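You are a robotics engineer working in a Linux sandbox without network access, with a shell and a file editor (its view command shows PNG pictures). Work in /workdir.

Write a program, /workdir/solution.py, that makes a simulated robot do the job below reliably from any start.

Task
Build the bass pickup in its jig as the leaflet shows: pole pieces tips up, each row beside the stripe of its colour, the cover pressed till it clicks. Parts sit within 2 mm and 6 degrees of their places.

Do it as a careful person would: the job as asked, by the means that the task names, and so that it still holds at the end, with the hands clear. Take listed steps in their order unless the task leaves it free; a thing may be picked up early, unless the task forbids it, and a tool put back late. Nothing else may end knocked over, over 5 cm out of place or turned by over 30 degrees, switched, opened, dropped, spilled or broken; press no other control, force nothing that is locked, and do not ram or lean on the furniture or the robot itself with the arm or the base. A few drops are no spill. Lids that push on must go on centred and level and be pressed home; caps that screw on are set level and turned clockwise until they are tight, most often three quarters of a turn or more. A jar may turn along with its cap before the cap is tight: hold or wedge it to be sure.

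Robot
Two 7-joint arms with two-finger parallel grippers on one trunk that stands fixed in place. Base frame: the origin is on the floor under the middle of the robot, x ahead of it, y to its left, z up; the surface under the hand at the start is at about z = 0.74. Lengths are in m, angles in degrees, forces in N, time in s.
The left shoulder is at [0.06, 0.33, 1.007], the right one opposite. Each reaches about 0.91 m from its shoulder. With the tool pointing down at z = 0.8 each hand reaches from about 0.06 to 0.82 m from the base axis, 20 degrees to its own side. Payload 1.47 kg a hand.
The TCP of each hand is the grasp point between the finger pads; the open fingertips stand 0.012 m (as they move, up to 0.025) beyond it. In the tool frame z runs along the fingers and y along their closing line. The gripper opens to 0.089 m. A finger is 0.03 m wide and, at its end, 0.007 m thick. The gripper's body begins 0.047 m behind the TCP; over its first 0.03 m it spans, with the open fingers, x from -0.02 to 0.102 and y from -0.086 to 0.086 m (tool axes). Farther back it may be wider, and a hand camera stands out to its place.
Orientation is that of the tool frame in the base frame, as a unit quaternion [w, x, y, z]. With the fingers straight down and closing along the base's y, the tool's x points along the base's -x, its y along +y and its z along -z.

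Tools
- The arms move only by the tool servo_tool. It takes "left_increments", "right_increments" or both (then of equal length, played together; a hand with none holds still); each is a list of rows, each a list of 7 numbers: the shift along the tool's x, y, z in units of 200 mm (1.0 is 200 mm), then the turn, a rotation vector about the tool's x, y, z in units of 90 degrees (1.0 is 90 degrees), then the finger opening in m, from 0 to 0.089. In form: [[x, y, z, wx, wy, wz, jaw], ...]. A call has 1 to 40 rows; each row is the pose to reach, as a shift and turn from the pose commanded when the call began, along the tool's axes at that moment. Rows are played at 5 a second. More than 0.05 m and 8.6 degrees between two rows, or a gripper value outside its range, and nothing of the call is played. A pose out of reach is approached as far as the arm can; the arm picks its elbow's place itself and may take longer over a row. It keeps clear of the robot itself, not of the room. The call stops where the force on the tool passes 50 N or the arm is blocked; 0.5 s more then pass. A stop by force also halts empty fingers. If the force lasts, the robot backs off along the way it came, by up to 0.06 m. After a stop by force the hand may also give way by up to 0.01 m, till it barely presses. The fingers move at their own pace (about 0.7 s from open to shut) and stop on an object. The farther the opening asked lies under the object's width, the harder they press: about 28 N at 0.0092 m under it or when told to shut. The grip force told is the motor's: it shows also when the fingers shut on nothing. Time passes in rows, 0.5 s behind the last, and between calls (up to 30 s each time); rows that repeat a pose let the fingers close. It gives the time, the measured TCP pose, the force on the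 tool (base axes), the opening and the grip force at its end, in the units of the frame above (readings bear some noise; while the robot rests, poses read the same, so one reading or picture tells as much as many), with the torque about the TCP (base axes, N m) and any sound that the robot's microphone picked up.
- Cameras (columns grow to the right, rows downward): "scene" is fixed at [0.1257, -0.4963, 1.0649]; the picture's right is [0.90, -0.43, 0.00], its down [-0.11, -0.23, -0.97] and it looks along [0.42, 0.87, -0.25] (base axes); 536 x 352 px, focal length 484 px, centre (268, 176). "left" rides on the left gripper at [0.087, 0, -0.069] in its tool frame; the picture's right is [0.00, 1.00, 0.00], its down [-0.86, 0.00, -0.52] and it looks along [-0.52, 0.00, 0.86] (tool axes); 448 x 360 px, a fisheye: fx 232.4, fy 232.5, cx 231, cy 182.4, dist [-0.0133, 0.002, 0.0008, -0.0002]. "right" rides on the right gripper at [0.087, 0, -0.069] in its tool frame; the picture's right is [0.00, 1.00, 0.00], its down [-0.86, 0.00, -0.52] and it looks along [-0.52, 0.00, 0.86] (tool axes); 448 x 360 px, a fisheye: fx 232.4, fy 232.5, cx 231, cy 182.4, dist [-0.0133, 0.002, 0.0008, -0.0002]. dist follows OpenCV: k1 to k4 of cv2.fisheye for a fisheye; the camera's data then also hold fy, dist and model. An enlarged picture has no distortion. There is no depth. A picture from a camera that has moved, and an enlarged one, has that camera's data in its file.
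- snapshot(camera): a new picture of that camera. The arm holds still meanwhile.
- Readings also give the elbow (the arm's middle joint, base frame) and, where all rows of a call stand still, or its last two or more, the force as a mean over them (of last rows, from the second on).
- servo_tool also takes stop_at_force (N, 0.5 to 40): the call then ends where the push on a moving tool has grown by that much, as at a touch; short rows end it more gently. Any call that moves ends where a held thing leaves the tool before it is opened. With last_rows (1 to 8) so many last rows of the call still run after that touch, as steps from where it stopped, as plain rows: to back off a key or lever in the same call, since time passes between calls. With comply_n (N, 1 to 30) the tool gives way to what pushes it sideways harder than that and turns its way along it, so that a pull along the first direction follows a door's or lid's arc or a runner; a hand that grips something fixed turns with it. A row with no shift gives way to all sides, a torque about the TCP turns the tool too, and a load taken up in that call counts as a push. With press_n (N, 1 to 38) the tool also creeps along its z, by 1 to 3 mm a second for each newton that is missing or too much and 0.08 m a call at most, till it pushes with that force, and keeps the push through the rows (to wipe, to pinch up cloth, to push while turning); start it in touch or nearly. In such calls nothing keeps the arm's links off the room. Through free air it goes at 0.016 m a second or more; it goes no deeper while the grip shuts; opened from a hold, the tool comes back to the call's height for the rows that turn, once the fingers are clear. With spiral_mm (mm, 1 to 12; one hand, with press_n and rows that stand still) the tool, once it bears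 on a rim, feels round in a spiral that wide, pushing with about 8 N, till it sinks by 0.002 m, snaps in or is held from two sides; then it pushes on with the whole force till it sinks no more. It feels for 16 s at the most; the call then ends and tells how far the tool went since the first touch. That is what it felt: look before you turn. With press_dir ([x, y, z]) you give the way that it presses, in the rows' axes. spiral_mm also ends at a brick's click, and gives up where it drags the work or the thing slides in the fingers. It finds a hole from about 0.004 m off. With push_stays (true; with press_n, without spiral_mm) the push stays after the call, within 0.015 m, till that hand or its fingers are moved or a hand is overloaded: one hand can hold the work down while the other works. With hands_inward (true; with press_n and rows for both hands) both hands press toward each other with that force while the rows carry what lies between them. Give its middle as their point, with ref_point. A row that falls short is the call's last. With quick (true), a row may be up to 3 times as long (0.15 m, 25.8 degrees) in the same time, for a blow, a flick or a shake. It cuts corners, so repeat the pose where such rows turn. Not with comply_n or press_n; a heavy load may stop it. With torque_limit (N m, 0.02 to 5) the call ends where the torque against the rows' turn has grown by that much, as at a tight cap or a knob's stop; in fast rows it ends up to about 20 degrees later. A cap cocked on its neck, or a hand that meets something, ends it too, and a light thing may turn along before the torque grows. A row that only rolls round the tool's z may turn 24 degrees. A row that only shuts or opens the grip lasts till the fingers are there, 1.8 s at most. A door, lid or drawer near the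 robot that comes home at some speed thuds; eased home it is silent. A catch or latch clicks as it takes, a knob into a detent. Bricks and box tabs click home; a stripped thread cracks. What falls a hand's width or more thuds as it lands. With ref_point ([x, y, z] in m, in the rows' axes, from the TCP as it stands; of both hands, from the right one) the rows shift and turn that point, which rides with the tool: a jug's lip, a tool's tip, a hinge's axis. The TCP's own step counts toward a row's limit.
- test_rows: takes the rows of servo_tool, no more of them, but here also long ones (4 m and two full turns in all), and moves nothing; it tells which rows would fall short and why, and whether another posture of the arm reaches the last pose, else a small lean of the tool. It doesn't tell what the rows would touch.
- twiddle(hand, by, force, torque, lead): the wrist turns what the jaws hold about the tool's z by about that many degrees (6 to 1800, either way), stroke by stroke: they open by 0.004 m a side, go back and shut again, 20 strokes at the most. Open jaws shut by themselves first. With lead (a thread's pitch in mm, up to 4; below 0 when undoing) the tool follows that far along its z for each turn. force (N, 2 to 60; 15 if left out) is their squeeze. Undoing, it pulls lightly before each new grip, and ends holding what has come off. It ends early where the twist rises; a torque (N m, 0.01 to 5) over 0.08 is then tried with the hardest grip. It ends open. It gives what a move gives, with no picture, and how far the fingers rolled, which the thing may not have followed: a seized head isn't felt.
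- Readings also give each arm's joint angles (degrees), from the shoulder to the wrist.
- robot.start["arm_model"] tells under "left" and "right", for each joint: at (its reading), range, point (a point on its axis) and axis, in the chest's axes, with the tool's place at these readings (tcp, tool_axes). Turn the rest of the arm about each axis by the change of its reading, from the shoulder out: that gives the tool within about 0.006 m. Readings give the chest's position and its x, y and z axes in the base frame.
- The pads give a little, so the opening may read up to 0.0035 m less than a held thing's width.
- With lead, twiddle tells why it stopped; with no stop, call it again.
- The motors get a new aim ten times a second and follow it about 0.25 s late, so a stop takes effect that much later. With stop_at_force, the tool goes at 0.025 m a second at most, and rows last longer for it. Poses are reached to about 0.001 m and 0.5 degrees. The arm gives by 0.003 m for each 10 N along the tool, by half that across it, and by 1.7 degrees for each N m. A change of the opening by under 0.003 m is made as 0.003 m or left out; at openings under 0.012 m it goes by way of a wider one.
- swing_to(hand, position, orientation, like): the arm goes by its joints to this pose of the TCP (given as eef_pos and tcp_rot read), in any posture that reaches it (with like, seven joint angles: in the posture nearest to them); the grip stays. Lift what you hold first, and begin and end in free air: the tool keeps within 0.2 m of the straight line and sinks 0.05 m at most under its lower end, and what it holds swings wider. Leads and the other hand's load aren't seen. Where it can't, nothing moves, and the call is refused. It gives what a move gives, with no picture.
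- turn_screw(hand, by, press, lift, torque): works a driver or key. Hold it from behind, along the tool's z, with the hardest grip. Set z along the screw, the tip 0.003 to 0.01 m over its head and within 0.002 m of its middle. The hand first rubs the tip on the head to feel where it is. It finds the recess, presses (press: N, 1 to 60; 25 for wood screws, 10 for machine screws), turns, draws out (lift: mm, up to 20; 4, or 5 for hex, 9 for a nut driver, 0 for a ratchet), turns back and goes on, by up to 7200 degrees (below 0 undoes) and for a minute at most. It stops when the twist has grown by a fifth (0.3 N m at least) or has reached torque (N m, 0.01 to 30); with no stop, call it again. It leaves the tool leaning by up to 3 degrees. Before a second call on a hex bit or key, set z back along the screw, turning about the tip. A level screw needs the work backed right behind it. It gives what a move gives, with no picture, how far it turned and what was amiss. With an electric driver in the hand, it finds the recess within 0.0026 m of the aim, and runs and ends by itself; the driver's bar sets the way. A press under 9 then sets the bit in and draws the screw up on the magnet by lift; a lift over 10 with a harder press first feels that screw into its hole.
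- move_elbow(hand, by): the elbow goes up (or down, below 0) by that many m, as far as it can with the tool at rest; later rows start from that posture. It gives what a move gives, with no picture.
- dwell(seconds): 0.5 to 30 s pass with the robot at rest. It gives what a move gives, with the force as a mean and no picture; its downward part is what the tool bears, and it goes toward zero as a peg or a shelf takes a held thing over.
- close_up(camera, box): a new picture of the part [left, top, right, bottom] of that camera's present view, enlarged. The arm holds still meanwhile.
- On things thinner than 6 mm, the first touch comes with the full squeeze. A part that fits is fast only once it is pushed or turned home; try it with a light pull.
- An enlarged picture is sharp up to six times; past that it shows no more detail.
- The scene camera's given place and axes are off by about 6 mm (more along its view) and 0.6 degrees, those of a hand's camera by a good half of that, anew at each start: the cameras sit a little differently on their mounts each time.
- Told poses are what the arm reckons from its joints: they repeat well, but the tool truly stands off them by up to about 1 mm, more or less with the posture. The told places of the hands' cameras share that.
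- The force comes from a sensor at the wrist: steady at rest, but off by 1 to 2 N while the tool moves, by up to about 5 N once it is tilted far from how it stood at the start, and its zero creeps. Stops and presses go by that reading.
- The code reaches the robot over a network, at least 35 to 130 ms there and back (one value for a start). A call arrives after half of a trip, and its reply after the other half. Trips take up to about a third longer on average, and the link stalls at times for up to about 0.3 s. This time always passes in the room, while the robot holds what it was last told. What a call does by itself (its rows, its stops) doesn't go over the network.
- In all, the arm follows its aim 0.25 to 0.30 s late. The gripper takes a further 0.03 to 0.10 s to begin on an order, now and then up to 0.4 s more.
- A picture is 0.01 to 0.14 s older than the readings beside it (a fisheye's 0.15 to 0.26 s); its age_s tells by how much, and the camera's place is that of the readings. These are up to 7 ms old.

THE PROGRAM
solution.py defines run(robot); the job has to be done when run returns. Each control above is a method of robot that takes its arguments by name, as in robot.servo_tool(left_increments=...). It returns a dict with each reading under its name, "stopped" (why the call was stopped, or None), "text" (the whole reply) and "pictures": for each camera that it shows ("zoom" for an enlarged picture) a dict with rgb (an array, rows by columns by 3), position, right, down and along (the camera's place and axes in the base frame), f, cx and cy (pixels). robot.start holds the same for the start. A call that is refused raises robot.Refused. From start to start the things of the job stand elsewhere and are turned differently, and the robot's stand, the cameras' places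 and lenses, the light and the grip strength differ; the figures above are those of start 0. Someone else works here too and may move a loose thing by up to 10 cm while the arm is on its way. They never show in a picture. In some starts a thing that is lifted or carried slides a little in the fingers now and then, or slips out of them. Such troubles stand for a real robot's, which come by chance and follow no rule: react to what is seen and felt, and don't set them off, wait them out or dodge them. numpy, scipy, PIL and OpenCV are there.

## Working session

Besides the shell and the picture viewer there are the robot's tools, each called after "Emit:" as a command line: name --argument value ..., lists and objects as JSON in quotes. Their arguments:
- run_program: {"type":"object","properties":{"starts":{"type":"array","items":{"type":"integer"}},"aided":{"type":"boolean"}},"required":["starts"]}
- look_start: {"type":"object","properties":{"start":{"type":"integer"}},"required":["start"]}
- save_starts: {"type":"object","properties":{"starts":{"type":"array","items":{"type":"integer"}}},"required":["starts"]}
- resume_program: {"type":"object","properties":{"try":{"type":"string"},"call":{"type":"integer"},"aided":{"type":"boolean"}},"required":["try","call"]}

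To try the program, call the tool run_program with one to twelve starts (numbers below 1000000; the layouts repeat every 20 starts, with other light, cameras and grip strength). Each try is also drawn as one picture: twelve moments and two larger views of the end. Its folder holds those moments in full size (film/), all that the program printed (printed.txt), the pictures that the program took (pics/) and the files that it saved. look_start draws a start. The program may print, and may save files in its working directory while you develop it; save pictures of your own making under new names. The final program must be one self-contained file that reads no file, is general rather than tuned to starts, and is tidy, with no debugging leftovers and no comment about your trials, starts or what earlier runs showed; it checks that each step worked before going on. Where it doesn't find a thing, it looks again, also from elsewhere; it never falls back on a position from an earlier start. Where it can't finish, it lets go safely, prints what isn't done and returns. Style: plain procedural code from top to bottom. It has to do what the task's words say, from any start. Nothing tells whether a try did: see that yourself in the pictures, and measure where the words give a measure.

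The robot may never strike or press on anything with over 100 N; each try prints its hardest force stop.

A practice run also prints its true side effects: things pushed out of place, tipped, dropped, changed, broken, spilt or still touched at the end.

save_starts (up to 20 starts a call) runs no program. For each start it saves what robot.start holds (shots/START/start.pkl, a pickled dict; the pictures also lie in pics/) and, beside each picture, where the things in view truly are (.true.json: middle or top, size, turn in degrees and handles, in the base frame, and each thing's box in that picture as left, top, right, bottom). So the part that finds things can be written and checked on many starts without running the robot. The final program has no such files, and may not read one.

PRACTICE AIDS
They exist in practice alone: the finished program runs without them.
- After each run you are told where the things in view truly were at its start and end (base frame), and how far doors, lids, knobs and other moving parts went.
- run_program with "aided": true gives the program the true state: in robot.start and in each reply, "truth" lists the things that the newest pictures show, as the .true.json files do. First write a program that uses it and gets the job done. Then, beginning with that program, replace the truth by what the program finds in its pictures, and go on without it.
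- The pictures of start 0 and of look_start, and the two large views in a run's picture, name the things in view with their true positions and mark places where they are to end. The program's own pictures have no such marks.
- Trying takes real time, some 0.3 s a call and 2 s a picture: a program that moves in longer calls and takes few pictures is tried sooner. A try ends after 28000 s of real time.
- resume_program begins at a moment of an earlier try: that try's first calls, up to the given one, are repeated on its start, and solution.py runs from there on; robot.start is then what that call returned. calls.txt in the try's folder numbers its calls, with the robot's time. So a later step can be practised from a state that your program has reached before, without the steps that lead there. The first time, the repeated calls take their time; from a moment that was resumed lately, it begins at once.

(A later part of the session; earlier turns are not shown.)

View /workdir/tmp/m.png

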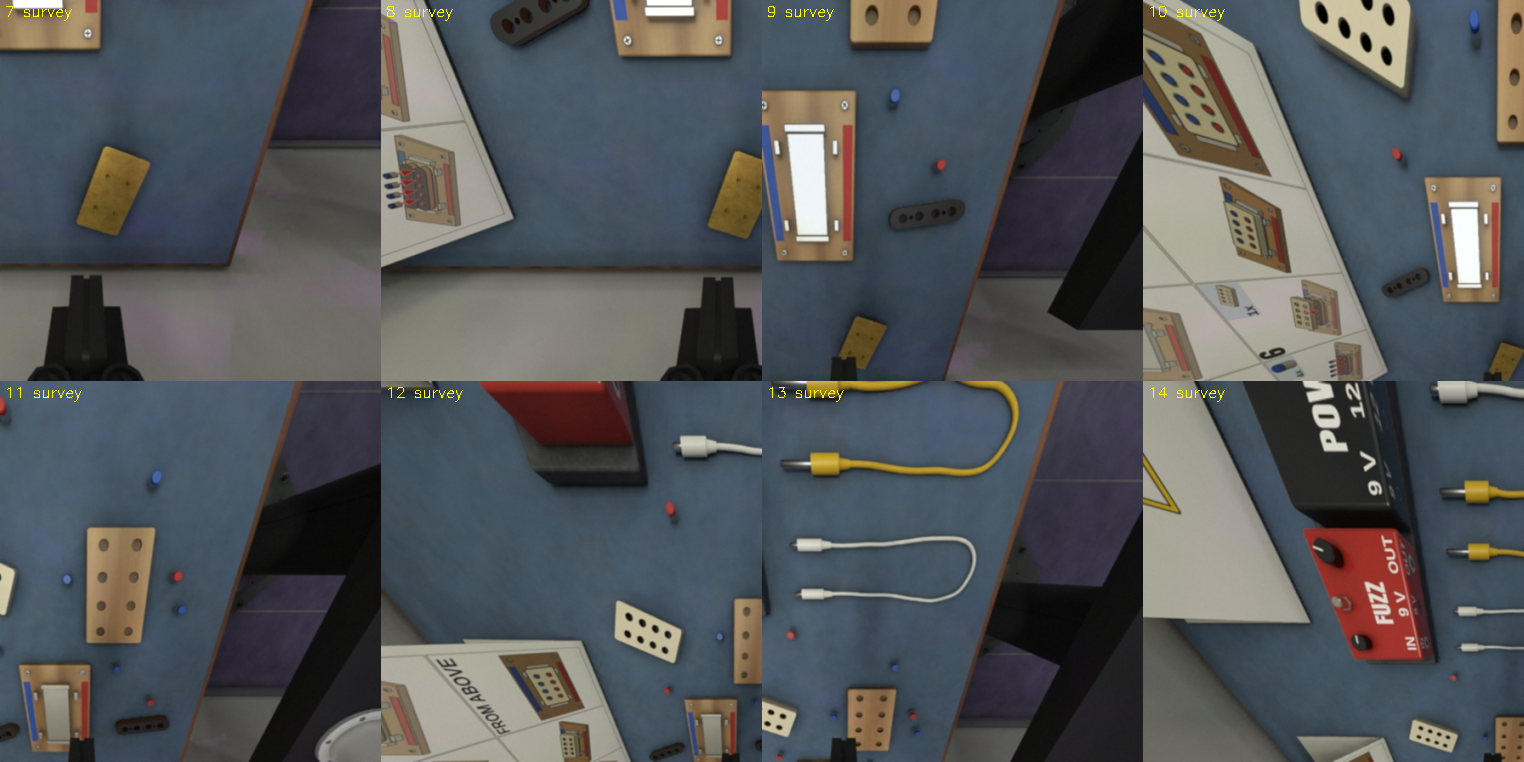

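```bash
cd /workdir && wc -l src/*.py && cat src/p1.py
```

```text
   60 src/dbg.py
  699 src/p1.py
  204 src/p2.py
  297 src/p3.py
   11 src/t1.py
   29 src/t2.py
   24 src/t3.py
   14 src/t4.py
    1 src/v.py
 1339 total
"""Build the bass pickup in its jig: base plate, two coils, red poles, blue poles, cover.

Lengths are in metres and angles in degrees. A stance of a hand is
(x, y, z, yaw, pitch); a frame is a 4 x 4 matrix; a part's frame lies in the
middle of its top face, with x along its length.
"""
from itertools import product

import cv2
import numpy as np
from scipy.ndimage import gaussian_filter1d, map_coordinates
from scipy.optimize import least_squares
from scipy.spatial.transform import Rotation

# Sizes of the parts: length, width, height.
SIZE = {
    "plate": (0.094, 0.052, 0.003),
    "coil": (0.088, 0.0226, 0.014),
    "red": (0.0095, 0.0095, 0.0175),
    "blue": (0.0095, 0.0095, 0.0175),
    "cover": (0.093, 0.0515, 0.016),
}
POLES = ("red", "blue")
HOLES = (-0.0285, -0.0095, 0.0095, 0.0285)  # along a coil
ROW = {"red": -0.0118, "blue": 0.0118}  # across the jig
CAP, BEVEL = 0.005, 0.0007  # the coloured end of a pole, and the bevel of its edges
FLANGE = 0.0013  # the dark top of a coil
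BOARD = 0.0124  # the jig's stripes above the table
BED = 0.007  # the jig's bed above its stripes
CORK = 0.012  # the block under the base plate
SOCKET = 0.0055  # the floor of the magnet block's holes above the table
GRIP = {"plate": 0.006, "coil": 0.0045, "red": 0.007, "blue": 0.007, "cover": 0.009}  # fingertips under the top
LEAFLET = (0.27, 22.0)  # its height, and how far it leans back

HAND = "left"  # the jig stands on this side, and beyond it is a wall
LEFT, UP = np.eye(3)[1:]
MAP_LOW, MAP_SHAPE, CELL = np.array([0.1, -0.5]), (430, 630), 0.002
TABLE_BLUE = np.array([80.0, 96.0, 117.0])
TINT = {"red": np.array([1.0, -1.0, 0.0]), "blue": np.array([-0.5, -0.5, 1.0])}

state = {}


class Failed(Exception):
    """A step could not be done."""


# ---------------------------------------------------------------- geometry

def frame(position=(0, 0, 0), yaw=0.0, pitch=0.0):
    (cy, cp), (sy, sp) = np.cos(np.radians([yaw, pitch])), np.sin(np.radians([yaw, pitch]))
    x, y, z = position
    return np.array([[cy * cp, -sy, cy * sp, x], [sy * cp, cy, sy * sp, y], [-sp, 0, cp, z], [0, 0, 0, 1]])


def nudge(step):
    """The frame of a shift (m) and a turn (rotation vector, rad)."""
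    f = np.eye(4)
    f[:3, 3], f[:3, :3] = step[:3], cv2.Rodrigues(np.array(step[3:6], float))[0]
    return f


def apply(f, points):
    return np.asarray(points) @ f[:3, :3].T + f[:3, 3]


def between(a, b):
    """Frame b as seen from frame a."""
    return np.linalg.inv(a) @ b


def heading(f):
    return float(np.degrees(np.arctan2(f[1, 0], f[0, 0])))


def wrap(angle, period=360.0):
    return (angle + period / 2) % period - period / 2


def tool_frame(stance):
    return frame(stance[:3], stance[3]) @ frame(pitch=180 + stance[4])


def fingertip(opening):
    """How far the fingertips stand beyond the TCP: the fingers swing on links."""
    return np.sqrt(0.055 ** 2 - (opening / 2 - 0.00895) ** 2) - 0.03


def gripper_boxes(opening):
    """The hand as boxes (low corner, high corner) in the tool frame; the camera's box is the last."""
    pad, tip, boxes = opening / 2, fingertip(opening), []
    for half, outer, back, front in ((0.016, pad + 0.0073, -0.03, tip), (0.009, pad + 0.015, -0.03, tip - 0.007),
                                     (0.015, pad + 0.024, -0.08, tip - 0.036),
                                     (0.015, 0.058 + 0.35 * opening, -0.09, -0.04)):
        boxes += [((-half, pad, back), (half, outer, front)), ((-half, -outer, back), (half, -pad, front))]
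    return np.array(boxes + [((-0.027, -0.052, -0.12), (0.027, 0.052, -0.046)),
                             ((-0.046, -0.054, -0.3), (0.046, 0.054, -0.12)),
                             ((-0.056, -0.025, -0.125), (-0.027, 0.025, -0.084)),
                             ((0.06, -0.016, -0.13), (0.113, 0.016, -0.066))])


def grid(half_length, half_width, spacing):
    """Points that fill a rectangle."""
    u, v = np.meshgrid(*(np.linspace(-h, h, int(2 * h / spacing) + 2) for h in (half_length, half_width)))
    return np.stack([u.ravel(), v.ravel(), np.zeros(u.size)], axis=1)


def corners(kind):
    length, width, height = SIZE[kind]
    return np.array(list(product((-length / 2, length / 2), (-width / 2, width / 2), (-height, 0))))


# ------------------------------------------------------------------ motion

def reading(name):
    return state["reply"][f"{HAND}_{name}"]


def tool():
    """The measured frame of the TCP."""
    w, x, y, z = reading("tcp_rot")
    f = frame(reading("eef_pos"))
    f[:3, :3] = Rotation.from_quat([x, y, z, w]).as_matrix()
    return f


def stance_of(f, near_yaw):
    yaw = np.degrees(np.arctan2(-f[0, 1], f[1, 1]))
    ahead = frame(yaw=yaw)[:3, 0]
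    pitch = np.degrees(np.arctan2(-f[:3, 2] @ ahead, -f[2, 2]))
    return np.array([*f[:3, 3], near_yaw + wrap(yaw - near_yaw), pitch])


def bearing(point):
    d = np.asarray(point[:2]) - state["shoulder"][:2]
    return float(np.degrees(np.arctan2(d[1], d[0])))


def wrist_yaw(point, yaw):
    """That winding of a yaw which lies in the wrist's range at the point."""
    middle = bearing(point) + 195
    return middle + wrap(yaw - middle)


def in_reach(stance):
    """Whether the wrist's middle is near enough to the shoulder, and its roll clear of the stop."""
    axis = tool_frame(stance)[:3, 2]
    d = stance[:3] - 0.247 * axis - state["shoulder"]
    span = np.hypot(d @ axis, np.linalg.norm(d - (d @ axis) * axis) - 0.076)
    return 0.17 < span < 0.625 and 30 < stance[3] - bearing(stance) < 360


def arm_at(angles):
    """The tool's frame at these joint angles, the elbow's lean to the right, and the arm's gap to the wall."""
    arm, f, housings, axes = state["arm"], state["chest"], [], []
    for point, axis, turn in zip(arm["point"], arm["axis"], np.radians(angles - arm["at"])):
        step = nudge([0, 0, 0, *axis * turn])
        step[:3, 3] = point - step[:3, :3] @ point
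        f = f @ step
        housings.append(apply(f, point + 0.06 * axis))
        axes.append(f[:3, :3] @ axis)
    gap = state["wall"] - max(housings[3][1] + 0.085, housings[5][1] + 0.055)
    return f @ state["flange"], np.degrees(np.arcsin(axes[3][2])), gap


def posture(stance):
    """Joint angles for the stance, leaning away from the wall as far as needed; None if there are none."""
    goal, turn = tool_frame(stance), bearing(stance)
    low, high = state["arm"]["range"].T + [[8], [-8]]

    def errors(angles):
        f, lean, gap = arm_at(angles)
        return np.array([*(f - goal)[:3].ravel() * 10, *0.01 * (angles - np.clip(angles, low, high)),
                         0.0002 * (lean - 15), 0.002 * max(lean - 45, 0), max(0.03 - gap, 0)])

    guess = np.array([70 - turn, 25, -70, 120, 10, 50, stance[3] - turn - 190])
    angles = least_squares(errors, guess, method="lm", x_scale=10, max_nfev=400).x
    f, _, gap = arm_at(angles)
    within = abs(angles - np.clip(angles, low, high)).max() < 2
    return angles if within and abs(f - goal).max() < 0.002 and gap > 0.008 else None


def set_up(robot):
    state.clear()
    state.update(robot=robot, reply=robot.start, table=0.74, jaw=0.089, held=None, correction=np.eye(4),
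                 things=[], built={}, leaflet=None, tall=np.zeros((0, 3)),
                 map={name: np.zeros(MAP_SHAPE, bool) for name in ("table", "wood", "white")})
    arm = state["arm"] = {name: np.array(value) for name, value in robot.start["arm_model"][HAND].items()}
    state.update(chest=frame(robot.start["chest position"]), flange=frame(arm["tcp"]))
    state["chest"][:3, :3], state["flange"][:3, :3] = np.array(robot.start["chest axes"]).T, arm["tool_axes"].T
    state["shoulder"] = apply(state["chest"], arm["point"][0])
    state["wall"] = state["shoulder"][1] + 0.16  # till it is seen, it is taken to be close by
    state["lens"] = robot.start["pictures"][HAND]
    state["mount"] = between(tool(), told_camera(state["lens"]))
    state.update(command=tool(), stance=stance_of(tool(), 180), samples=np.ones(3))


def play(stances, **options):
    """One servo call through the stances. Returns whether it was stopped.

    Each move settles a little off at random, so the commanded pose is tracked
    as a running mean instead of being read from the last reply.
    """
    start, goal = state["command"], tool_frame(stances[-1])
    rows = []
    for stance in stances:
        step = between(start, tool_frame(stance))
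        turn = Rotation.from_matrix(step[:3, :3]).as_rotvec(degrees=True)
        rows.append([float(v) for v in (*step[:3, 3] / 0.2, *turn / 90, state["jaw"])])
    reply = state["reply"] = state["robot"].servo_tool(**{f"{HAND}_increments": rows}, **options)
    now, state["stance"] = tool(), np.array(stances[-1], float)
    if "press_n" in options or ("stop_at_force" in options and reply["stopped"]):
        goal[2, 3] = state["stance"][2] = now[2, 3]
        state["samples"][2] = 1
    miss = now[:3, 3] - goal[:3, 3]
    twist = Rotation.from_matrix(now[:3, :3] @ goal[:3, :3].T).as_rotvec()
    if np.linalg.norm(miss) > 0.003 or np.linalg.norm(twist) > 0.03 or "spiral_mm" in options:
        goal = now
        state.update(stance=stance_of(now, stances[-1][3]), samples=np.ones(3))
    elif not options and np.linalg.norm(goal[:3, 3] - start[:3, 3]) > 0.003:
        state["samples"] = np.minimum(state["samples"] + 1, 8)
        goal[:3, 3] += miss / state["samples"]
        goal[:3, :3] = Rotation.from_rotvec(twist / state["samples"][0]).as_matrix() @ goal[:3, :3]
    state["command"] = goal
    return bool(reply["stopped"])


def move(*stops, pace=0.035, settle=2, **options):
    """Go through the stops in straight lines. Returns whether the hand arrived."""
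    stances, last = [], state["stance"]
    for stop in stops:
        d = np.asarray(stop, float) - last
        count = int(np.ceil(max(np.linalg.norm(d[:3]) / pace, np.hypot(d[3], d[4]) / 7.5, 1e-6)))
        stances += [last + d * k / count for k in range(1, count + 1)]
        last = stances[-1]
    while stances:
        batch, stances = stances[:18], stances[18:]
        if play(batch + batch[-1:] * (0 if stances else settle), **options):
            return False
    return bool(np.linalg.norm(tool()[:3, 3] - last[:3]) < 0.003)


def at_height(stance, z):
    return np.array([stance[0], stance[1], z, stance[3], stance[4]])


def raised(stance, by):
    return at_height(stance, stance[2] + by)


def set_jaw(opening):
    state["jaw"] = float(np.clip(opening, 0, 0.089))
    play([state["stance"]] * 3)
    return reading("opening")


def feel_down(z, force=4.0):
    """Sink to height z. Returns whether something was touched on the way."""
    return not move(at_height(state["stance"], z), pace=0.004, settle=1, stop_at_force=force)


def press(top, opening=0.0, force=3.0, give=0.004):
    """Bring the fingertips down on a level top. Returns how far above it they stopped."""
    state["jaw"] = opening
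    level = top[2, 3] + fingertip(opening)
    stance = np.array([*top[:2, 3], level, 90 + wrap(heading(top) - 90, 180), 0])
    above = raised(stance, give + 0.006)
    move(at_height(state["stance"], max(above[2], state["stance"][2])), above, settle=3)
    feel_down(level - give - force * 0.0003, force)
    height = tool()[2, 3] - level
    move(above, settle=0)
    return float(height)


def extent(f, opening, direction):
    """How far the hand at the frame, with what it holds, reaches in the direction."""
    reach = (gripper_boxes(opening) * (direction @ f[:3, :3])).max(axis=1).sum(axis=1).max() + direction @ f[:3, 3]
    if state["held"]:
        kind, grip = state["held"]
        reach = max(reach, (apply(f @ grip, corners(kind)) @ direction).max())
    return reach


def clearance(f, opening, points):
    """The least gap between the hand at the frame and the wall or the points; below 0 where they overlap."""
    local, gap = apply(np.linalg.inv(f), points), min(state["wall"] - extent(f, opening, LEFT), 0.05)
    for low, high in gripper_boxes(opening):
        outside = np.maximum(low - local, local - high)
        outside = outside[outside.max(axis=1, initial=-1) < gap]
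        gap = (np.linalg.norm(np.maximum(outside, 0), axis=1) + np.minimum(outside.max(axis=1), 0)).min(initial=gap)
    return float(gap)


def path_is_free(first, last):
    """Whether the joints can go straight between two postures, clear of the room and high over the table."""
    gaps = []
    for angles in np.linspace(first, last, 30):
        f, _, gap = arm_at(angles)
        gaps.append([gap, clearance(f, state["jaw"], state["tall"]),
                     -extent(f, state["jaw"], -UP) - state["table"] - 0.038])
    return bool((np.min(gaps, axis=0) > np.min([gaps[0], gaps[-1], [0.015] * 3], axis=0) - 0.004).all())


def swing(stance, angles):
    """Go to the stance by the joints. Returns whether the hand arrived."""
    goal = tool_frame(stance)
    x, y, z, w = Rotation.from_matrix(goal[:3, :3]).as_quat().tolist()
    try:
        state["reply"] = state["robot"].swing_to(hand=HAND, position=[float(v) for v in stance[:3]],
                                                 orientation=[w, x, y, z], like=angles.tolist())
    except state["robot"].Refused:
        return False
    dbg(*off_plan(angles)) if off_plan(angles) else None
    if not state["reply"]["stopped"] and np.linalg.norm(tool()[:3, 3] - stance[:3]) < 0.003:
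        state.update(command=goal, stance=np.array(stance, float), samples=np.full(3, 3.0))
        return True
    state.update(command=tool(), stance=stance_of(tool(), stance[3]), samples=np.ones(3))
    if "blocked" in str(state["reply"]["stopped"]) or "force" in str(state["reply"]["stopped"]):
        state["wall"] -= 0.008
        move(state["stance"] + (-0.02, -0.03, 0.02, 0, 0), settle=0)
    return False


def hub(stance):
    """A stance in the free air before the shoulder, with the wrist rolled as at the given one."""
    place = np.array([*state["shoulder"][:2] + (0.37, -0.15), max(stance[2], state["table"] + 0.12)])
    return np.array([*place, bearing(place) + np.clip(stance[3] - bearing(stance), 45, 340), 0])


def plan(route):
    """A posture for each stance of the route, with a free path to it; None if there is none."""
    postures = [np.array(reading("joint angles"))]
    for stance in route:
        angles = posture(stance)
        if angles is None:
            return None
        turned_over = np.array([wrap(angles[0] + 180), -angles[1], wrap(angles[2] + 180), *angles[3:]])
        choices = [angles] + [turned_over] * int(abs(turned_over[[0, 2]]).max() < 160)
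        postures.append(next((choice for choice in choices if path_is_free(postures[-1], choice)), None))
        if postures[-1] is None:
            return None
    return postures[1:]


def travel(stance):
    """Rise clear of the table's things and swing to the stance, if need be by a way round."""
< truncated lines 358-438 >
... points), -half, half)
    if view["held"] and behind_held:
        kind, grip = view["held"]
        to_part = np.linalg.inv(grip)
        half = np.array(SIZE[kind]) * (0.5, 0.5, 1) + margin
        seen &= ~crosses(apply(to_part, eye), apply(to_part, local), -half, half * (1, 1, 0) + margin)
    return seen


def plan_view(view, low, high, z, cell):
    """The picture laid out on the level z: points, colours and what is in sight; index [x, y]."""
    x, y = np.meshgrid(np.arange(low[0], high[0], cell), np.arange(low[1], high[1], cell), indexing="ij")
    points = np.stack([x, y, np.full_like(x, z)], axis=-1)
    pixels = project(view, points.reshape(-1, 3)).reshape(*x.shape, 2).astype(np.float32)
    rgb = cv2.remap(cv2.GaussianBlur(view["rgb"], (0, 0), 0.7), pixels[..., 0], pixels[..., 1], cv2.INTER_LINEAR)
    coarse = points[1::3, 1::3]
    seen = in_sight(view, coarse.reshape(-1, 3), 0.004).reshape(coarse.shape[:2]).astype(np.uint8)
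    seen = cv2.erode(cv2.resize(seen, x.shape[::-1], interpolation=cv2.INTER_NEAREST), np.ones((3, 3)))
    return points, rgb, seen > 0


def colours(rgb):
    """Masks of the materials, by hue and lightness as against the table."""
    r, g, b = np.moveaxis(np.log((np.maximum(rgb, 0) + 4) / (TABLE_BLUE + 4)), -1, 0)
    warm, cool = r - g, b - g
    red = (warm > 0.75) & (cool > -0.42) & (r > 0.1)
    brass = (cool + 0.66 + 0.8 * np.maximum(warm - 0.36, 0) < 0) & (warm > 0.2) & (g > -0.45)
    grey = (warm > 0.02) & (warm < 0.34) & (cool > -0.5) & (cool < -0.04)
    return {
        "table": (abs(warm) < 0.11) & (abs(cool) < 0.1) & (g > -0.8) & (g < 0.5),
        "wood": (warm > 0.34) & (cool < -0.35) & (g > -0.1) & ~brass & ~red,
        "white": grey & (g > 0.4),
        "steel": grey & (g > 0.1),
        "red": red,
        "blue": (cool > 0.2) & (cool - warm > 0.38),
        "plate": brass,
        "cover": grey & (g > 0.45),
        "coil": (g < 0.12) & (warm - cool > 0.17) & (r < 0.45) & ~red,
    }


def blobs(mask, points, cell):
    """The patches of a mask, each as its mask, middle, length, width and heading."""
    count, labels, stats, _ = cv2.connectedComponentsWithStats(mask.astype(np.uint8))
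    for label in range(1, count):
        if stats[label, cv2.CC_STAT_AREA] * cell ** 2 < 2e-5:
            continue
        patch = labels == label
        middle, (length, width), angle = cv2.minAreaRect((points[patch][:, :2] * 1000).astype(np.float32))
        if length < width:
            length, width, angle = width, length, angle + 90
        yield patch, np.array(middle) / 1000, length / 1000 + cell, width / 1000 + cell, angle


# ------------------------------------------------------------ edge fitting

def ring(half_length, half_width, radius, spacing, middle=(0, 0), top=0.0, skirt=0.0, inward=False):
    """Rows of point, normal and skirt along a rounded rectangle.

    Where the side faces the camera, the edge that shows lies lower by the skirt.
    """
    a, b, rows = half_length - radius, half_width - radius, []
    for quarter, (sx, sy) in enumerate(((1, 1), (-1, 1), (-1, -1), (1, -1))):
        count = int(np.ceil(radius * np.pi / 2 / spacing))
        for angle in (quarter + (np.arange(count) + 0.5) / max(count, 1)) * np.pi / 2:
            c, s = np.cos(angle), np.sin(angle)
            rows.append((sx * a + radius * c, sy * b + radius * s, c, s))
    for side in (-1, 1):
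        rows += [(u, side * half_width, 0, side) for u in np.linspace(-a, a, int(2 * a / spacing) + 2)[1:-1]]
        rows += [(side * half_length, v, side, 0) for v in np.linspace(-b, b, int(2 * b / spacing) + 2)[1:-1]]
    sign = -1 if inward else 1
    return np.array([(u + middle[0], v + middle[1], top, sign * c, sign * s, 0, skirt) for u, v, c, s in rows])


def hole(u, v, radius, skirt):
    return ring(radius, radius, radius, 0.0014, (u, v), skirt=skirt, inward=True)


def outlines(kind, is_held=False):
    """The edges of a part in its frame, with the tint (if any) that marks their inner side."""
    if kind == "jig":
        return [(ring(0.055, 0.005, 0, 0.002, (0, side * 0.042)), TINT[colour])
                for colour, side in (("red", -1), ("blue", 1))]
    if kind == "hole":
        return [(ring(0.0052, 0.0052, 0.0052, 0.0005, skirt=FLANGE, inward=True), None)]
    a, b, height = SIZE[kind][0] / 2, SIZE[kind][1] / 2, SIZE[kind][2]
    if kind in POLES and is_held:
        rims = [ring(a, a, a, 0.0005, top=-depth) for depth in (CAP, height - BEVEL)]
        return [(rims[0][rims[0][:, 3] < -0.5], TINT[kind]), (rims[1][rims[1][:, 3] < -0.5], None),
                (ring(a - BEVEL, a - BEVEL, a - BEVEL, 0.0005), None)]
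    if kind in POLES:
        return [(ring(a, a, a, 0.0005, top=-BEVEL, skirt=CAP - BEVEL), TINT[kind])]
    if kind == "plate":
        return [(ring(a, b, 0.0045, 0.0015, top=-0.0003, skirt=height - 0.0006), np.array([0.0, 1.0, -1.0]))]
    if kind == "coil":
        rings = [ring(a, b, b, 0.002, skirt=FLANGE)] + [hole(u, 0, 0.0052, FLANGE) for u in HOLES]
        return [(np.vstack(rings + [hole(u, 0, 0.0024, FLANGE) for u in (-0.019, 0.019)]), None)]
    rings = [ring(a, b, 0.0045, 0.003, top=-0.0003, skirt=height - 0.0003)]
    return [(np.vstack(rings + [hole(u, v, 0.0054, 0) for u in HOLES for v in ROW.values()]), None)]


def edge_points(view, rows, f, is_held):
    """The visible ones of the edge rows: part-frame points, pixels, pixel normals, pixels a metre."""
    local, normals = rows[:, :3].copy(), rows[:, 3:6] @ f[:3, :3].T
    facing = ((view["camera"][:3, 3] - apply(f, local)) * normals).sum(1) > 0
    local[:, 2] -= rows[:, 6] * facing
    points = apply(f, local)
    pixels = project(view, points)
    tangent = project(view, points + 1e-4 * np.cross(normals, f[:3, 2])) - pixels
    across = tangent[:, ::-1] * (1, -1) / np.linalg.norm(tangent, axis=1, keepdims=True)
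    scale = ((project(view, points + 1e-4 * normals) - pixels) * across).sum(1) / 1e-4
    across *= np.sign(scale)[:, None]
    seen = in_sight(view, points, 0.0003 if is_held else 0.0015, not is_held)
    if is_held:  # beyond the fingers the edges are seen too flatly
        seen &= (points - view["tool"][:3, 3]) @ view["tool"][:3, 0] > -0.016
    return local[seen], pixels[seen], across[seen], abs(scale[seen])


def find_edges(view, kind, f, span, is_held=False):
    """Look up to span to both sides of each model edge for the edge in the picture."""
    found, sought = [], 0
    for rows, tint in outlines(kind, is_held):
        local, pixels, across, scale = edge_points(view, rows, f, is_held)
        if len(local) == 0:
            continue
        sought += len(local)
        half = max(span * np.median(scale), 1.5)
        steps = np.arange(-half - 3, half + 3, 0.33)
        along = across[:, ::-1] * (1, -1)
        profile = 0
        for shift in (-1.5, 0, 1.5):
            at = pixels[:, None] + steps[None, :, None] * across[:, None] + shift * along[:, None]
            profile += np.stack([map_coordinates(view["rgb"][..., k], [at[..., 1], at[..., 0]], order=1,
                                                 mode="nearest") for k in range(3)], axis=-1) / 3
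        slope = gaussian_filter1d(profile, 3, axis=1, order=1, mode="nearest") / 0.33
        strength = np.linalg.norm(slope, axis=-1) if tint is None else -slope @ tint
        peak = (strength[:, 1:-1] >= strength[:, :-2]) & (strength[:, 1:-1] > strength[:, 2:])
        merit = strength[:, 1:-1] * peak * (abs(steps[1:-1]) <= half) * (1 - 0.5 * (steps[1:-1] / half) ** 2)
        best, index = merit.argmax(1) + 1, np.arange(len(local))
        before, at_peak, after = (strength[index, best + k] for k in (-1, 0, 1))
        offset = steps[best] + 0.165 * (before - after) / np.minimum(before - 2 * at_peak + after, -1e-6)
        good = merit.max(1) > 1.5
        found.append(np.hstack([local, pixels + offset[:, None] * across, across, scale[:, None]])[good])
    return (np.vstack(found) if found else np.zeros((0, 8))), sought


def misfit(view, edges, f):
    """How far the model's edges lie outside those found, in metres."""
    return ((project(view, apply(f, edges[:, :3])) - edges[:, 3:5]) * edges[:, 5:7]).sum(1) / edges[:, 7]


def coarse_fit(view, kind, f, shift, turn, is_held=False):
    """Try shifts and turns of the part, on the table or between the pads, and keep the strongest edges."""
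    axes = (0, 2, 4) if is_held else (0, 1, 5)
    steps = [np.linspace(-shift, shift, 17)] * 2 + [np.radians(np.linspace(-turn, turn, 9 if turn else 1))]
    steps = np.stack(np.meshgrid(*steps, indexing="ij"), axis=-1).reshape(-1, 3)
    score = np.zeros(len(steps))
    for rows, tint in outlines(kind, is_held):
        local, pixels, across, scale = edge_points(view, rows, f, is_held)
        if len(local) == 0:
            continue
        image = cv2.GaussianBlur(view["rgb"], (0, 0), max(0.8, np.median(scale) * shift / 12))
        slope_y, slope_x = np.gradient(image, axis=(0, 1))
        rates = np.stack([project(view, apply(f @ nudge(1e-4 * np.eye(6)[k]), local)) - pixels
                          for k in axes]) / 1e-4
        at = np.rint(pixels + np.tensordot(steps, rates, 1)).astype(int)
        u, v = at[..., 0].clip(0, image.shape[1] - 1), at[..., 1].clip(0, image.shape[0] - 1)
        slope = slope_x[v, u] * across[:, :1] + slope_y[v, u] * across[:, 1:]
        strength = np.linalg.norm(slope, axis=-1) if tint is None else np.maximum(-slope @ tint, 0)
        score += np.sqrt(strength).sum(1)
    return f @ nudge(steps[score.argmax()] @ np.eye(6)[list(axes)])


def fit(views, kind, f, rise=1e-5, lean=0.01, is_held=False, spans=(0.0012, 0.0006, 0.0004)):
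    """Fit a part's frame to its edges; rise and lean tell how unsure its height and level are.

    Returns the frame and the share of the visible edges that were found in place.
    """
    doubt = np.array([0.005, 0.005, rise, *np.radians([lean, lean, 0.01 if kind in (*POLES, "hole") else 5]), 0.00015])
    step, share = np.zeros(7), 0.0
    for span in spans:
        found = [find_edges(view, kind, f @ nudge(step), span, is_held) for view in views]
        if sum(len(edges) for edges, _ in found) < 15:
            return f, 0.0

        def misfits(s):
            return np.concatenate([misfit(view, edges, f @ nudge(s)) + s[6] for view, (edges, _) in zip(views, found)])

        for _ in range(5):
            errors = misfits(step)
            rates = np.stack([misfits(step + 1e-5 * unit) - errors for unit in np.eye(7)], axis=1) / 1e-5
            weights = 1 / (1 + (errors / (span / 3)) ** 2) ** 2 / 0.0003 ** 2
            step -= np.linalg.solve(rates.T @ (rates * weights[:, None]) + np.diag(doubt ** -2),
                                    rates.T @ (errors * weights) + step / doubt ** 2)
        share = (abs(misfits(step)) < 0.0003).sum() / sum(sought for _, sought in found)
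    return f @ nudge(step), float(share)


# ------------------------------------------------------ the jig and the cameras

def spot_jig(view):
    """A red and a blue stripe side by side: the jig's frame has the blue one at +y."""
    z, cell = state["table"] + BOARD, 0.0015
    points, rgb, seen = plan_view(view, (0.1, -0.5), (0.95, 0.8), z, cell)
    masks = colours(rgb)
    stripes = {colour: [blob[1:] for blob in blobs(masks[colour] & seen, points, cell)
                        if 0.095 < blob[2] < 0.125 and blob[3] < 0.02] for colour in POLES}
    for red, _, _, red_angle in stripes["red"]:
        for blue, _, _, blue_angle in stripes["blue"]:
            across = np.degrees(np.arctan2(*(blue - red)[::-1]))
            if abs(np.linalg.norm(blue - red) - 0.084) < 0.007 and abs(wrap(red_angle - blue_angle, 180)) < 6 \
                    and abs(wrap(across - 90 - red_angle, 180)) < 10:
                return frame([*(red + blue) / 2, z], across - 90 + wrap(red_angle - across + 90, 180))
    return None


def stance_facing(point, yaw, height, back, pitch=0.0):
    """A stance with the TCP that high over the point and that far from it, away from the camera."""
    position = np.asarray(point) + apply(frame(yaw=yaw), [back, 0, height])
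    return np.array([*position, wrist_yaw(position, yaw), pitch])


def park_other_hand():
    """The right hand is not needed; it waits out of the way."""
    try:
        state["reply"] = state["robot"].swing_to(
            hand="right", position=[0.36, -0.36, state["table"] + 0.32], orientation=[0, 0.383, 0.924, 0],
            like=[0, -35, 0, 130, 0, 80, -140])
    except state["robot"].Refused:
        raise Failed("the right arm could not be moved out of the way")


def find_jig():
    for x, y in ((0.52, 0.22), (0.6, 0.15), (0.42, 0.15), (0.6, 0.33), (0.42, 0.33), (0.52, -0.05)):
        if travel(stance_facing((x - 0.04, y, state["table"]), 90, 0.27, -0.03)):
            jig = spot_jig(look(frame([x, y, state["table"]]), 0.19, 0.17))
            if jig is not None:
                return jig
    raise Failed("the jig was not found")


def calibrate(jig):
    """Find how the camera sits on its mount, and the jig's frame, from views of the stripes."""
    state["wall"], guesses = max(state["wall"], jig[1, 3] + 0.3), []
    for yaw, height, back, aside in ((270, 0.1, 0.04, 0), (180, 0.12, 0.05, 0), (90, 0.13, 0.02, -0.07),
                                     (90, 0.13, 0.07, 0), (90, 0.11, 0, 0.04), (90, 0.06, 0.03, 0)):
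        if not travel(stance_facing(jig[:3, 3] + (aside, 0, 0), yaw, height, back)):
            continue
        view = look(jig, 0.072, 0.062)
        guess, share = fit([view], "jig", coarse_fit(view, "jig", jig, 0.016, 4), rise=0.01, lean=1,
                           spans=(0.007, 0.005, 0.003, 0.0015, 0.0006))
        if share > 0.8:
            guesses.append((view, find_edges(view, "jig", guess, 0.0006)[0], 1 if yaw == 90 else 0.25))
    if len(guesses) < 4:
        raise Failed("the jig's stripes could not be measured")

    def placed(s):
        return jig @ nudge([*s[6:9], 0, 0, s[9]])

    def misfits(s, level):
        errors = [weight * (misfit(dict(view, camera=view["told"] @ nudge(s)), edges, placed(s)) + s[10])
                  for view, edges, weight in guesses]
        felt = [] if level is None else np.full(200, placed(s)[2, 3] - level)
        return np.concatenate(errors + [s[:3] * 0.15, s[3:6] * 0.06, felt]) * 1000

    s = least_squares(misfits, np.zeros(11), x_scale=0.001, args=(None,)).x
    level = placed(s)[2, 3] + press(placed(s) @ frame([0, 0, BED]), give=0.012)
    dbg('calib z', placed(s)[2, 3] * 1000, 'felt', level * 1000)
    s = least_squares(misfits, s, x_scale=0.001, args=(level,)).x
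    if np.median(abs(misfits(s, level))) > 0.4:
        raise Failed("the views of the jig do not agree")
    state.update(correction=nudge(s), jig=placed(s), table=level - BOARD)
    dbg('jig', state['jig'][:3, 3] * 1000, round(heading(state['jig']), 2), 'corr', s[:3] * 1000, np.degrees(s[3:6]), 'med', np.median(abs(misfits(s, level))).round(3), len(guesses))
```

```bash
cd /workdir && cat src/p2.py
```

```text
# ------------------------------------------------------ what is on the table

def map_points(mask, z):
    cells = np.argwhere(mask)
    return np.column_stack([MAP_LOW + CELL * cells, np.full(len(cells), z)])


def chart(view, middle, half):
    """Enter in the map where the view shows bare table, wood and white paper."""
    first, last = (np.clip(((middle[:2] + h - MAP_LOW) / CELL).astype(int), 0, MAP_SHAPE) for h in (-half, half))
    for name, height in (("table", 0), ("white", 0), ("wood", BOARD)):
        _, rgb, seen = plan_view(view, MAP_LOW + first * CELL, MAP_LOW + (last - 0.5) * CELL,
                                 state["table"] + height, CELL)
        state["map"][name][first[0]:last[0], first[1]:last[1]][seen] = colours(rgb)[name][seen]


def tidied(mask, operation, size):
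    return cv2.morphologyEx(mask.astype(np.uint8), operation, np.ones((size, size))) > 0


def chart_room():
    """The tall things, from the map: the wall along the table's left edge, and the leaning leaflet."""
    bare = tidied(state["map"]["table"], cv2.MORPH_OPEN, 5)
    edge = int(np.percentile([np.flatnonzero(row)[-1] for row in bare if row.any()], 75))
    state["wall"] = MAP_LOW[1] + CELL * (edge + 2)
    white = tidied(state["map"]["white"][:, :edge - 5], cv2.MORPH_CLOSE, 5)
    _, labels, stats, _ = cv2.connectedComponentsWithStats(white.astype(np.uint8))
    areas = stats[1:, cv2.CC_STAT_AREA] * CELL ** 2
    if len(areas) == 0 or areas.max() < 0.015:
        return
    paper = labels == areas.argmax() + 1
    front = map_points(paper & (paper.cumsum(axis=0) == 1), state["table"])
    on_line, base = np.zeros(len(front), bool), None
    for yaw in range(-35, 36):
        depth = front @ frame(yaw=yaw)[:3, 0]
        votes = abs(depth[:, None] - depth) < 0.003
        if votes.sum(1).max() > on_line.sum():
            on_line = votes[votes.sum(1).argmax()]
            base = frame(front[on_line].mean(0), yaw)
    ends = np.sort(apply(np.linalg.inv(base), front[on_line])[:, 1])[[0, -1]]
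    half = np.array([LEAFLET[0] / 2, (ends[1] - ends[0]) / 2 + 0.012, 0.004])
    face = base @ frame([-0.004, ends.mean(), 0], pitch=LEAFLET[1] - 90) @ frame([half[0], 0, 0])
    state["leaflet"] = face, half
    state["tall"] = apply(face, grid(half[0], half[1], 0.007))


def on_jig(point):
    return bool((abs(apply(np.linalg.inv(state["jig"]), point)[:2]) < (0.06, 0.05)).all())


def lies(f):
    return f[2, 2] < 0.7


def lying_frame(middle, yaw):
    """The frame of a pole that lies on the table with its coloured end toward the yaw."""
    return frame([*middle[:2], state["table"] + SIZE["red"][0] / 2], yaw, 90) @ frame([0, 0, SIZE["red"][2] / 2])


def fit_lying(view, kind, cap):
    """Lay a pole so that its end and its body cover the most of their colours. Returns frame and share."""
    radius, length = SIZE[kind][0] / 2, SIZE[kind][2]
    turn, depth = (a.ravel() for a in np.meshgrid(np.arange(0, 6.2, np.pi / 10), np.arange(0.0005, length, 0.001)))
    normals = np.column_stack([np.cos(turn), np.sin(turn), 0 * turn])
    skin, end = normals * radius - np.outer(depth, [0, 0, 1]), grid(0.0033, 0.0033, 0.0009)
    skin, normals = np.vstack([skin, end]), np.vstack([normals * 1.5, np.tile([0, 0, 1.1], (len(end), 1))])
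    masks = colours(cv2.GaussianBlur(view["rgb"], (0, 0), 0.8))
    cap_seen, steel_seen = (cv2.GaussianBlur(masks[name].astype(np.float32), (0, 0), 1.5) for name in (kind, "steel"))

    def share(pose):
        f = lying_frame(pose[:2] - 0.006 * frame(yaw=pose[2])[:2, 0], pose[2])
        to_eye = view["camera"][:3, 3] - f[:3, 3]
        weights = np.maximum(normals @ f[:3, :3].T @ to_eye, 0)
        at = project(view, apply(f, skin)).T[::-1]
        hits = np.where(skin[:, 2] > -CAP, *(map_coordinates(m, at, order=1) for m in (cap_seen, steel_seen)))
        return hits @ weights / weights.sum(), f

    eye = view["camera"][:3, 3]
    cap = eye + (cap - eye) * (eye[2] - state["table"] - 0.007) / (eye[2] - cap[2])
    pose = max((np.array([*cap[:2], yaw]) for yaw in range(0, 360, 10)), key=lambda p: share(p)[0])
    for step in (1, 1, 0.5, 0.5, 0.25):
        steps = [np.array(s) * step - (0.001 * step, 0.001 * step, 6 * step) for s in
                 np.array(list(np.ndindex(3, 3, 3))) * (0.001, 0.001, 6)]
        pose = max((pose + s for s in steps), key=lambda p: share(p)[0])
    return share(pose)[::-1]


def spot_poles(view, middle, half):
    found, cell = [], 0.0007
    points, rgb, seen = plan_view(view, middle[:2] - half, middle[:2] + half, state["table"] + 0.016, cell)
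    masks, eye = colours(rgb), view["camera"][:3, 3]
    for kind in POLES:
        for patch, centre, length, width, _ in blobs(masks[kind] & seen, points, cell):
            cap = np.array([*centre, state["table"] + 0.016])
            if length > 0.018 or width < 0.004 or on_jig(cap) or not seen[tidied(patch, cv2.MORPH_DILATE, 5)].all():
                continue
            distance = np.linalg.norm(points[..., :2] - centre, axis=-1)
            if (masks["table"] | masks["wood"])[(distance > 0.009) & (distance < 0.02)].mean() < 0.4:
                continue
            in_block = masks["wood"][(distance > 0.009) & (distance < 0.013)].mean() > 0.6
            top = state["table"] + SIZE[kind][2] + SOCKET * in_block
            f = frame(eye + (cap - eye) * (eye[2] - top) / (eye[2] - cap[2]))
            f, share = fit([view], kind, coarse_fit(view, kind, f, 0.004, 0), spans=(0.001, 0.0006))
            if share < 0.9:
                f, share = max((f, share), fit_lying(view, kind, cap), key=lambda result: result[1])
            if share > 0.4:
                found.append(dict(kind=kind, frame=f, share=share))
    return found


def spot_slabs(view, middle, half):
    found, cell = [], 0.0012
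    for kind, stand in (("plate", CORK), ("coil", 0), ("cover", 0)):
        z = state["table"] + stand + SIZE[kind][2]
        points, rgb, seen = plan_view(view, middle[:2] - half, middle[:2] + half, z, cell)
        mask = tidied(colours(rgb)[kind] & seen, cv2.MORPH_OPEN, 3)
        for _, centre, length, width, angle in blobs(mask, points, cell):
            if not (-0.012 < length - SIZE[kind][0] < 0.02 and -0.008 < width - SIZE[kind][1] < 0.018) \
                    or on_jig([*centre, z]):
                continue
            eye, results = view["camera"][:3, 3], []
            for top in {z, z - stand}:
                f = frame(eye + ((*centre, z) - eye) * (eye[2] - top) / (eye[2] - z), angle)
                results.append(fit([view], kind, coarse_fit(view, kind, f, 0.008, 6), rise=0.001,
                                   spans=(0.0015, 0.001, 0.0006)))
            f, share = max(results, key=lambda result: result[1])
            if share > 0.45:
                found.append(dict(kind=kind, frame=f, share=share))
    return found


def wholly_seen(view, thing, middle, half):
    points = apply(thing["frame"], corners(thing["kind"]))
    return bool((abs(points - middle)[:, :2] < half - 0.004).all() and in_sight(view, points, 0.006).all())


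def take_stock(view, middle, half):
    """Bring the list of loose parts up to date with what the view shows around the middle."""
    def same(a, b):
        gap = np.linalg.norm(a["frame"][:2, 3] - b["frame"][:2, 3])
        return a["kind"] == b["kind"] and gap < (0.012 if a["kind"] in POLES else 0.02)

    found = spot_slabs(view, middle, half) + spot_poles(view, middle, half)
    state["things"] = found + [thing for thing in state["things"] if not any(same(thing, new) for new in found)
                               and not wholly_seen(view, thing, middle, half)]
    return found


def survey(yaw=90):
    """Look over the whole table around the jig and list the loose parts."""
    x, y = state["jig"][:2, 3]
    tiles = []
    for aside in (0.27, 0.08, -0.11, -0.3):
        middle = np.array([x - 0.02, y + aside, state["table"]])
        if travel(viewpoint(middle - (0.02, max(aside - 0.17, 0), 0), yaw, 0.24, 0.01)):
            tiles += [(look(frame(middle + (dx, 0, 0)), 0.17, 0.17), middle + (dx, 0, 0)) for dx in (-0.11, 0.11)]
    for view, middle in tiles:
        chart(view, middle, 0.2)
    if state["leaflet"] is None and tiles:
        chart_room()
    state["things"] = []
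    for view, middle in tiles:
        state["things"] += [thing for thing in spot_slabs(view, middle, 0.19) + spot_poles(view, middle, 0.19)]
    things, state["things"] = sorted(state["things"], key=lambda thing: -thing["share"]), []
    for thing in things:
        if not any(np.linalg.norm(thing["frame"][:2, 3] - other["frame"][:2, 3]) < 0.014 for other in state["things"]):
            state["things"].append(thing)


# --------------------------------------------------------- keeping clear

def obstacles(point, but=None, radius=0.17):
    """Points on the tops of what stands near the point, and on the leaflet."""
    low = [map_points(tidied(state["map"]["wood"], cv2.MORPH_OPEN, 3), state["table"] + BOARD),
           apply(state["jig"] @ frame([0, 0, BED + 0.003 + 0.018 * bool(state["built"])]), grid(0.054, 0.032, 0.004))]
    for thing in state["things"]:
        if thing is not but:
            length, width, height = SIZE[thing["kind"]]
            for depth in (0, height / 2, height):
                low.append(apply(thing["frame"], grid(length / 2, width / 2, 0.004) - (0, 0, depth)))
    low = np.vstack(low)
    return np.vstack([points[np.linalg.norm(points[:, :2] - point[:2], axis=1) < reach]
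                      for points, reach in ((low, radius - 0.08), (state["tall"], radius))])


def free_stance(stance, gap=0.015):
    """The stance, drawn toward the middle of the work till it is in reach and clear of the tall things."""
    stance, middle = np.array(stance, float), state["jig"][:2, 3] - (0.1, 0.02)
    for _ in range(40):
        stance[3] = bearing(stance) + np.clip(stance[3] - bearing(stance), 40, 350)
        if in_reach(stance) and clearance(tool_frame(stance), state["jaw"], state["tall"]) > gap \
                and posture(stance) is not None:
            break
        stance[:2] += 0.006 * (middle - stance[:2]) / max(np.linalg.norm(middle - stance[:2]), 0.006)
    return stance


def viewpoint(point, yaw, height=0.085, back=0.035):
    """A free stance to look at the point from; where it has to stand back, it is higher, to see past the fingers."""
    stance = free_stance(stance_facing(point, yaw, height, back))
    beyond = (point - stance[:3]) @ frame(yaw=stance[3])[:3, 0]
    return free_stance(raised(stance, max(beyond + 0.01, 0)))
```

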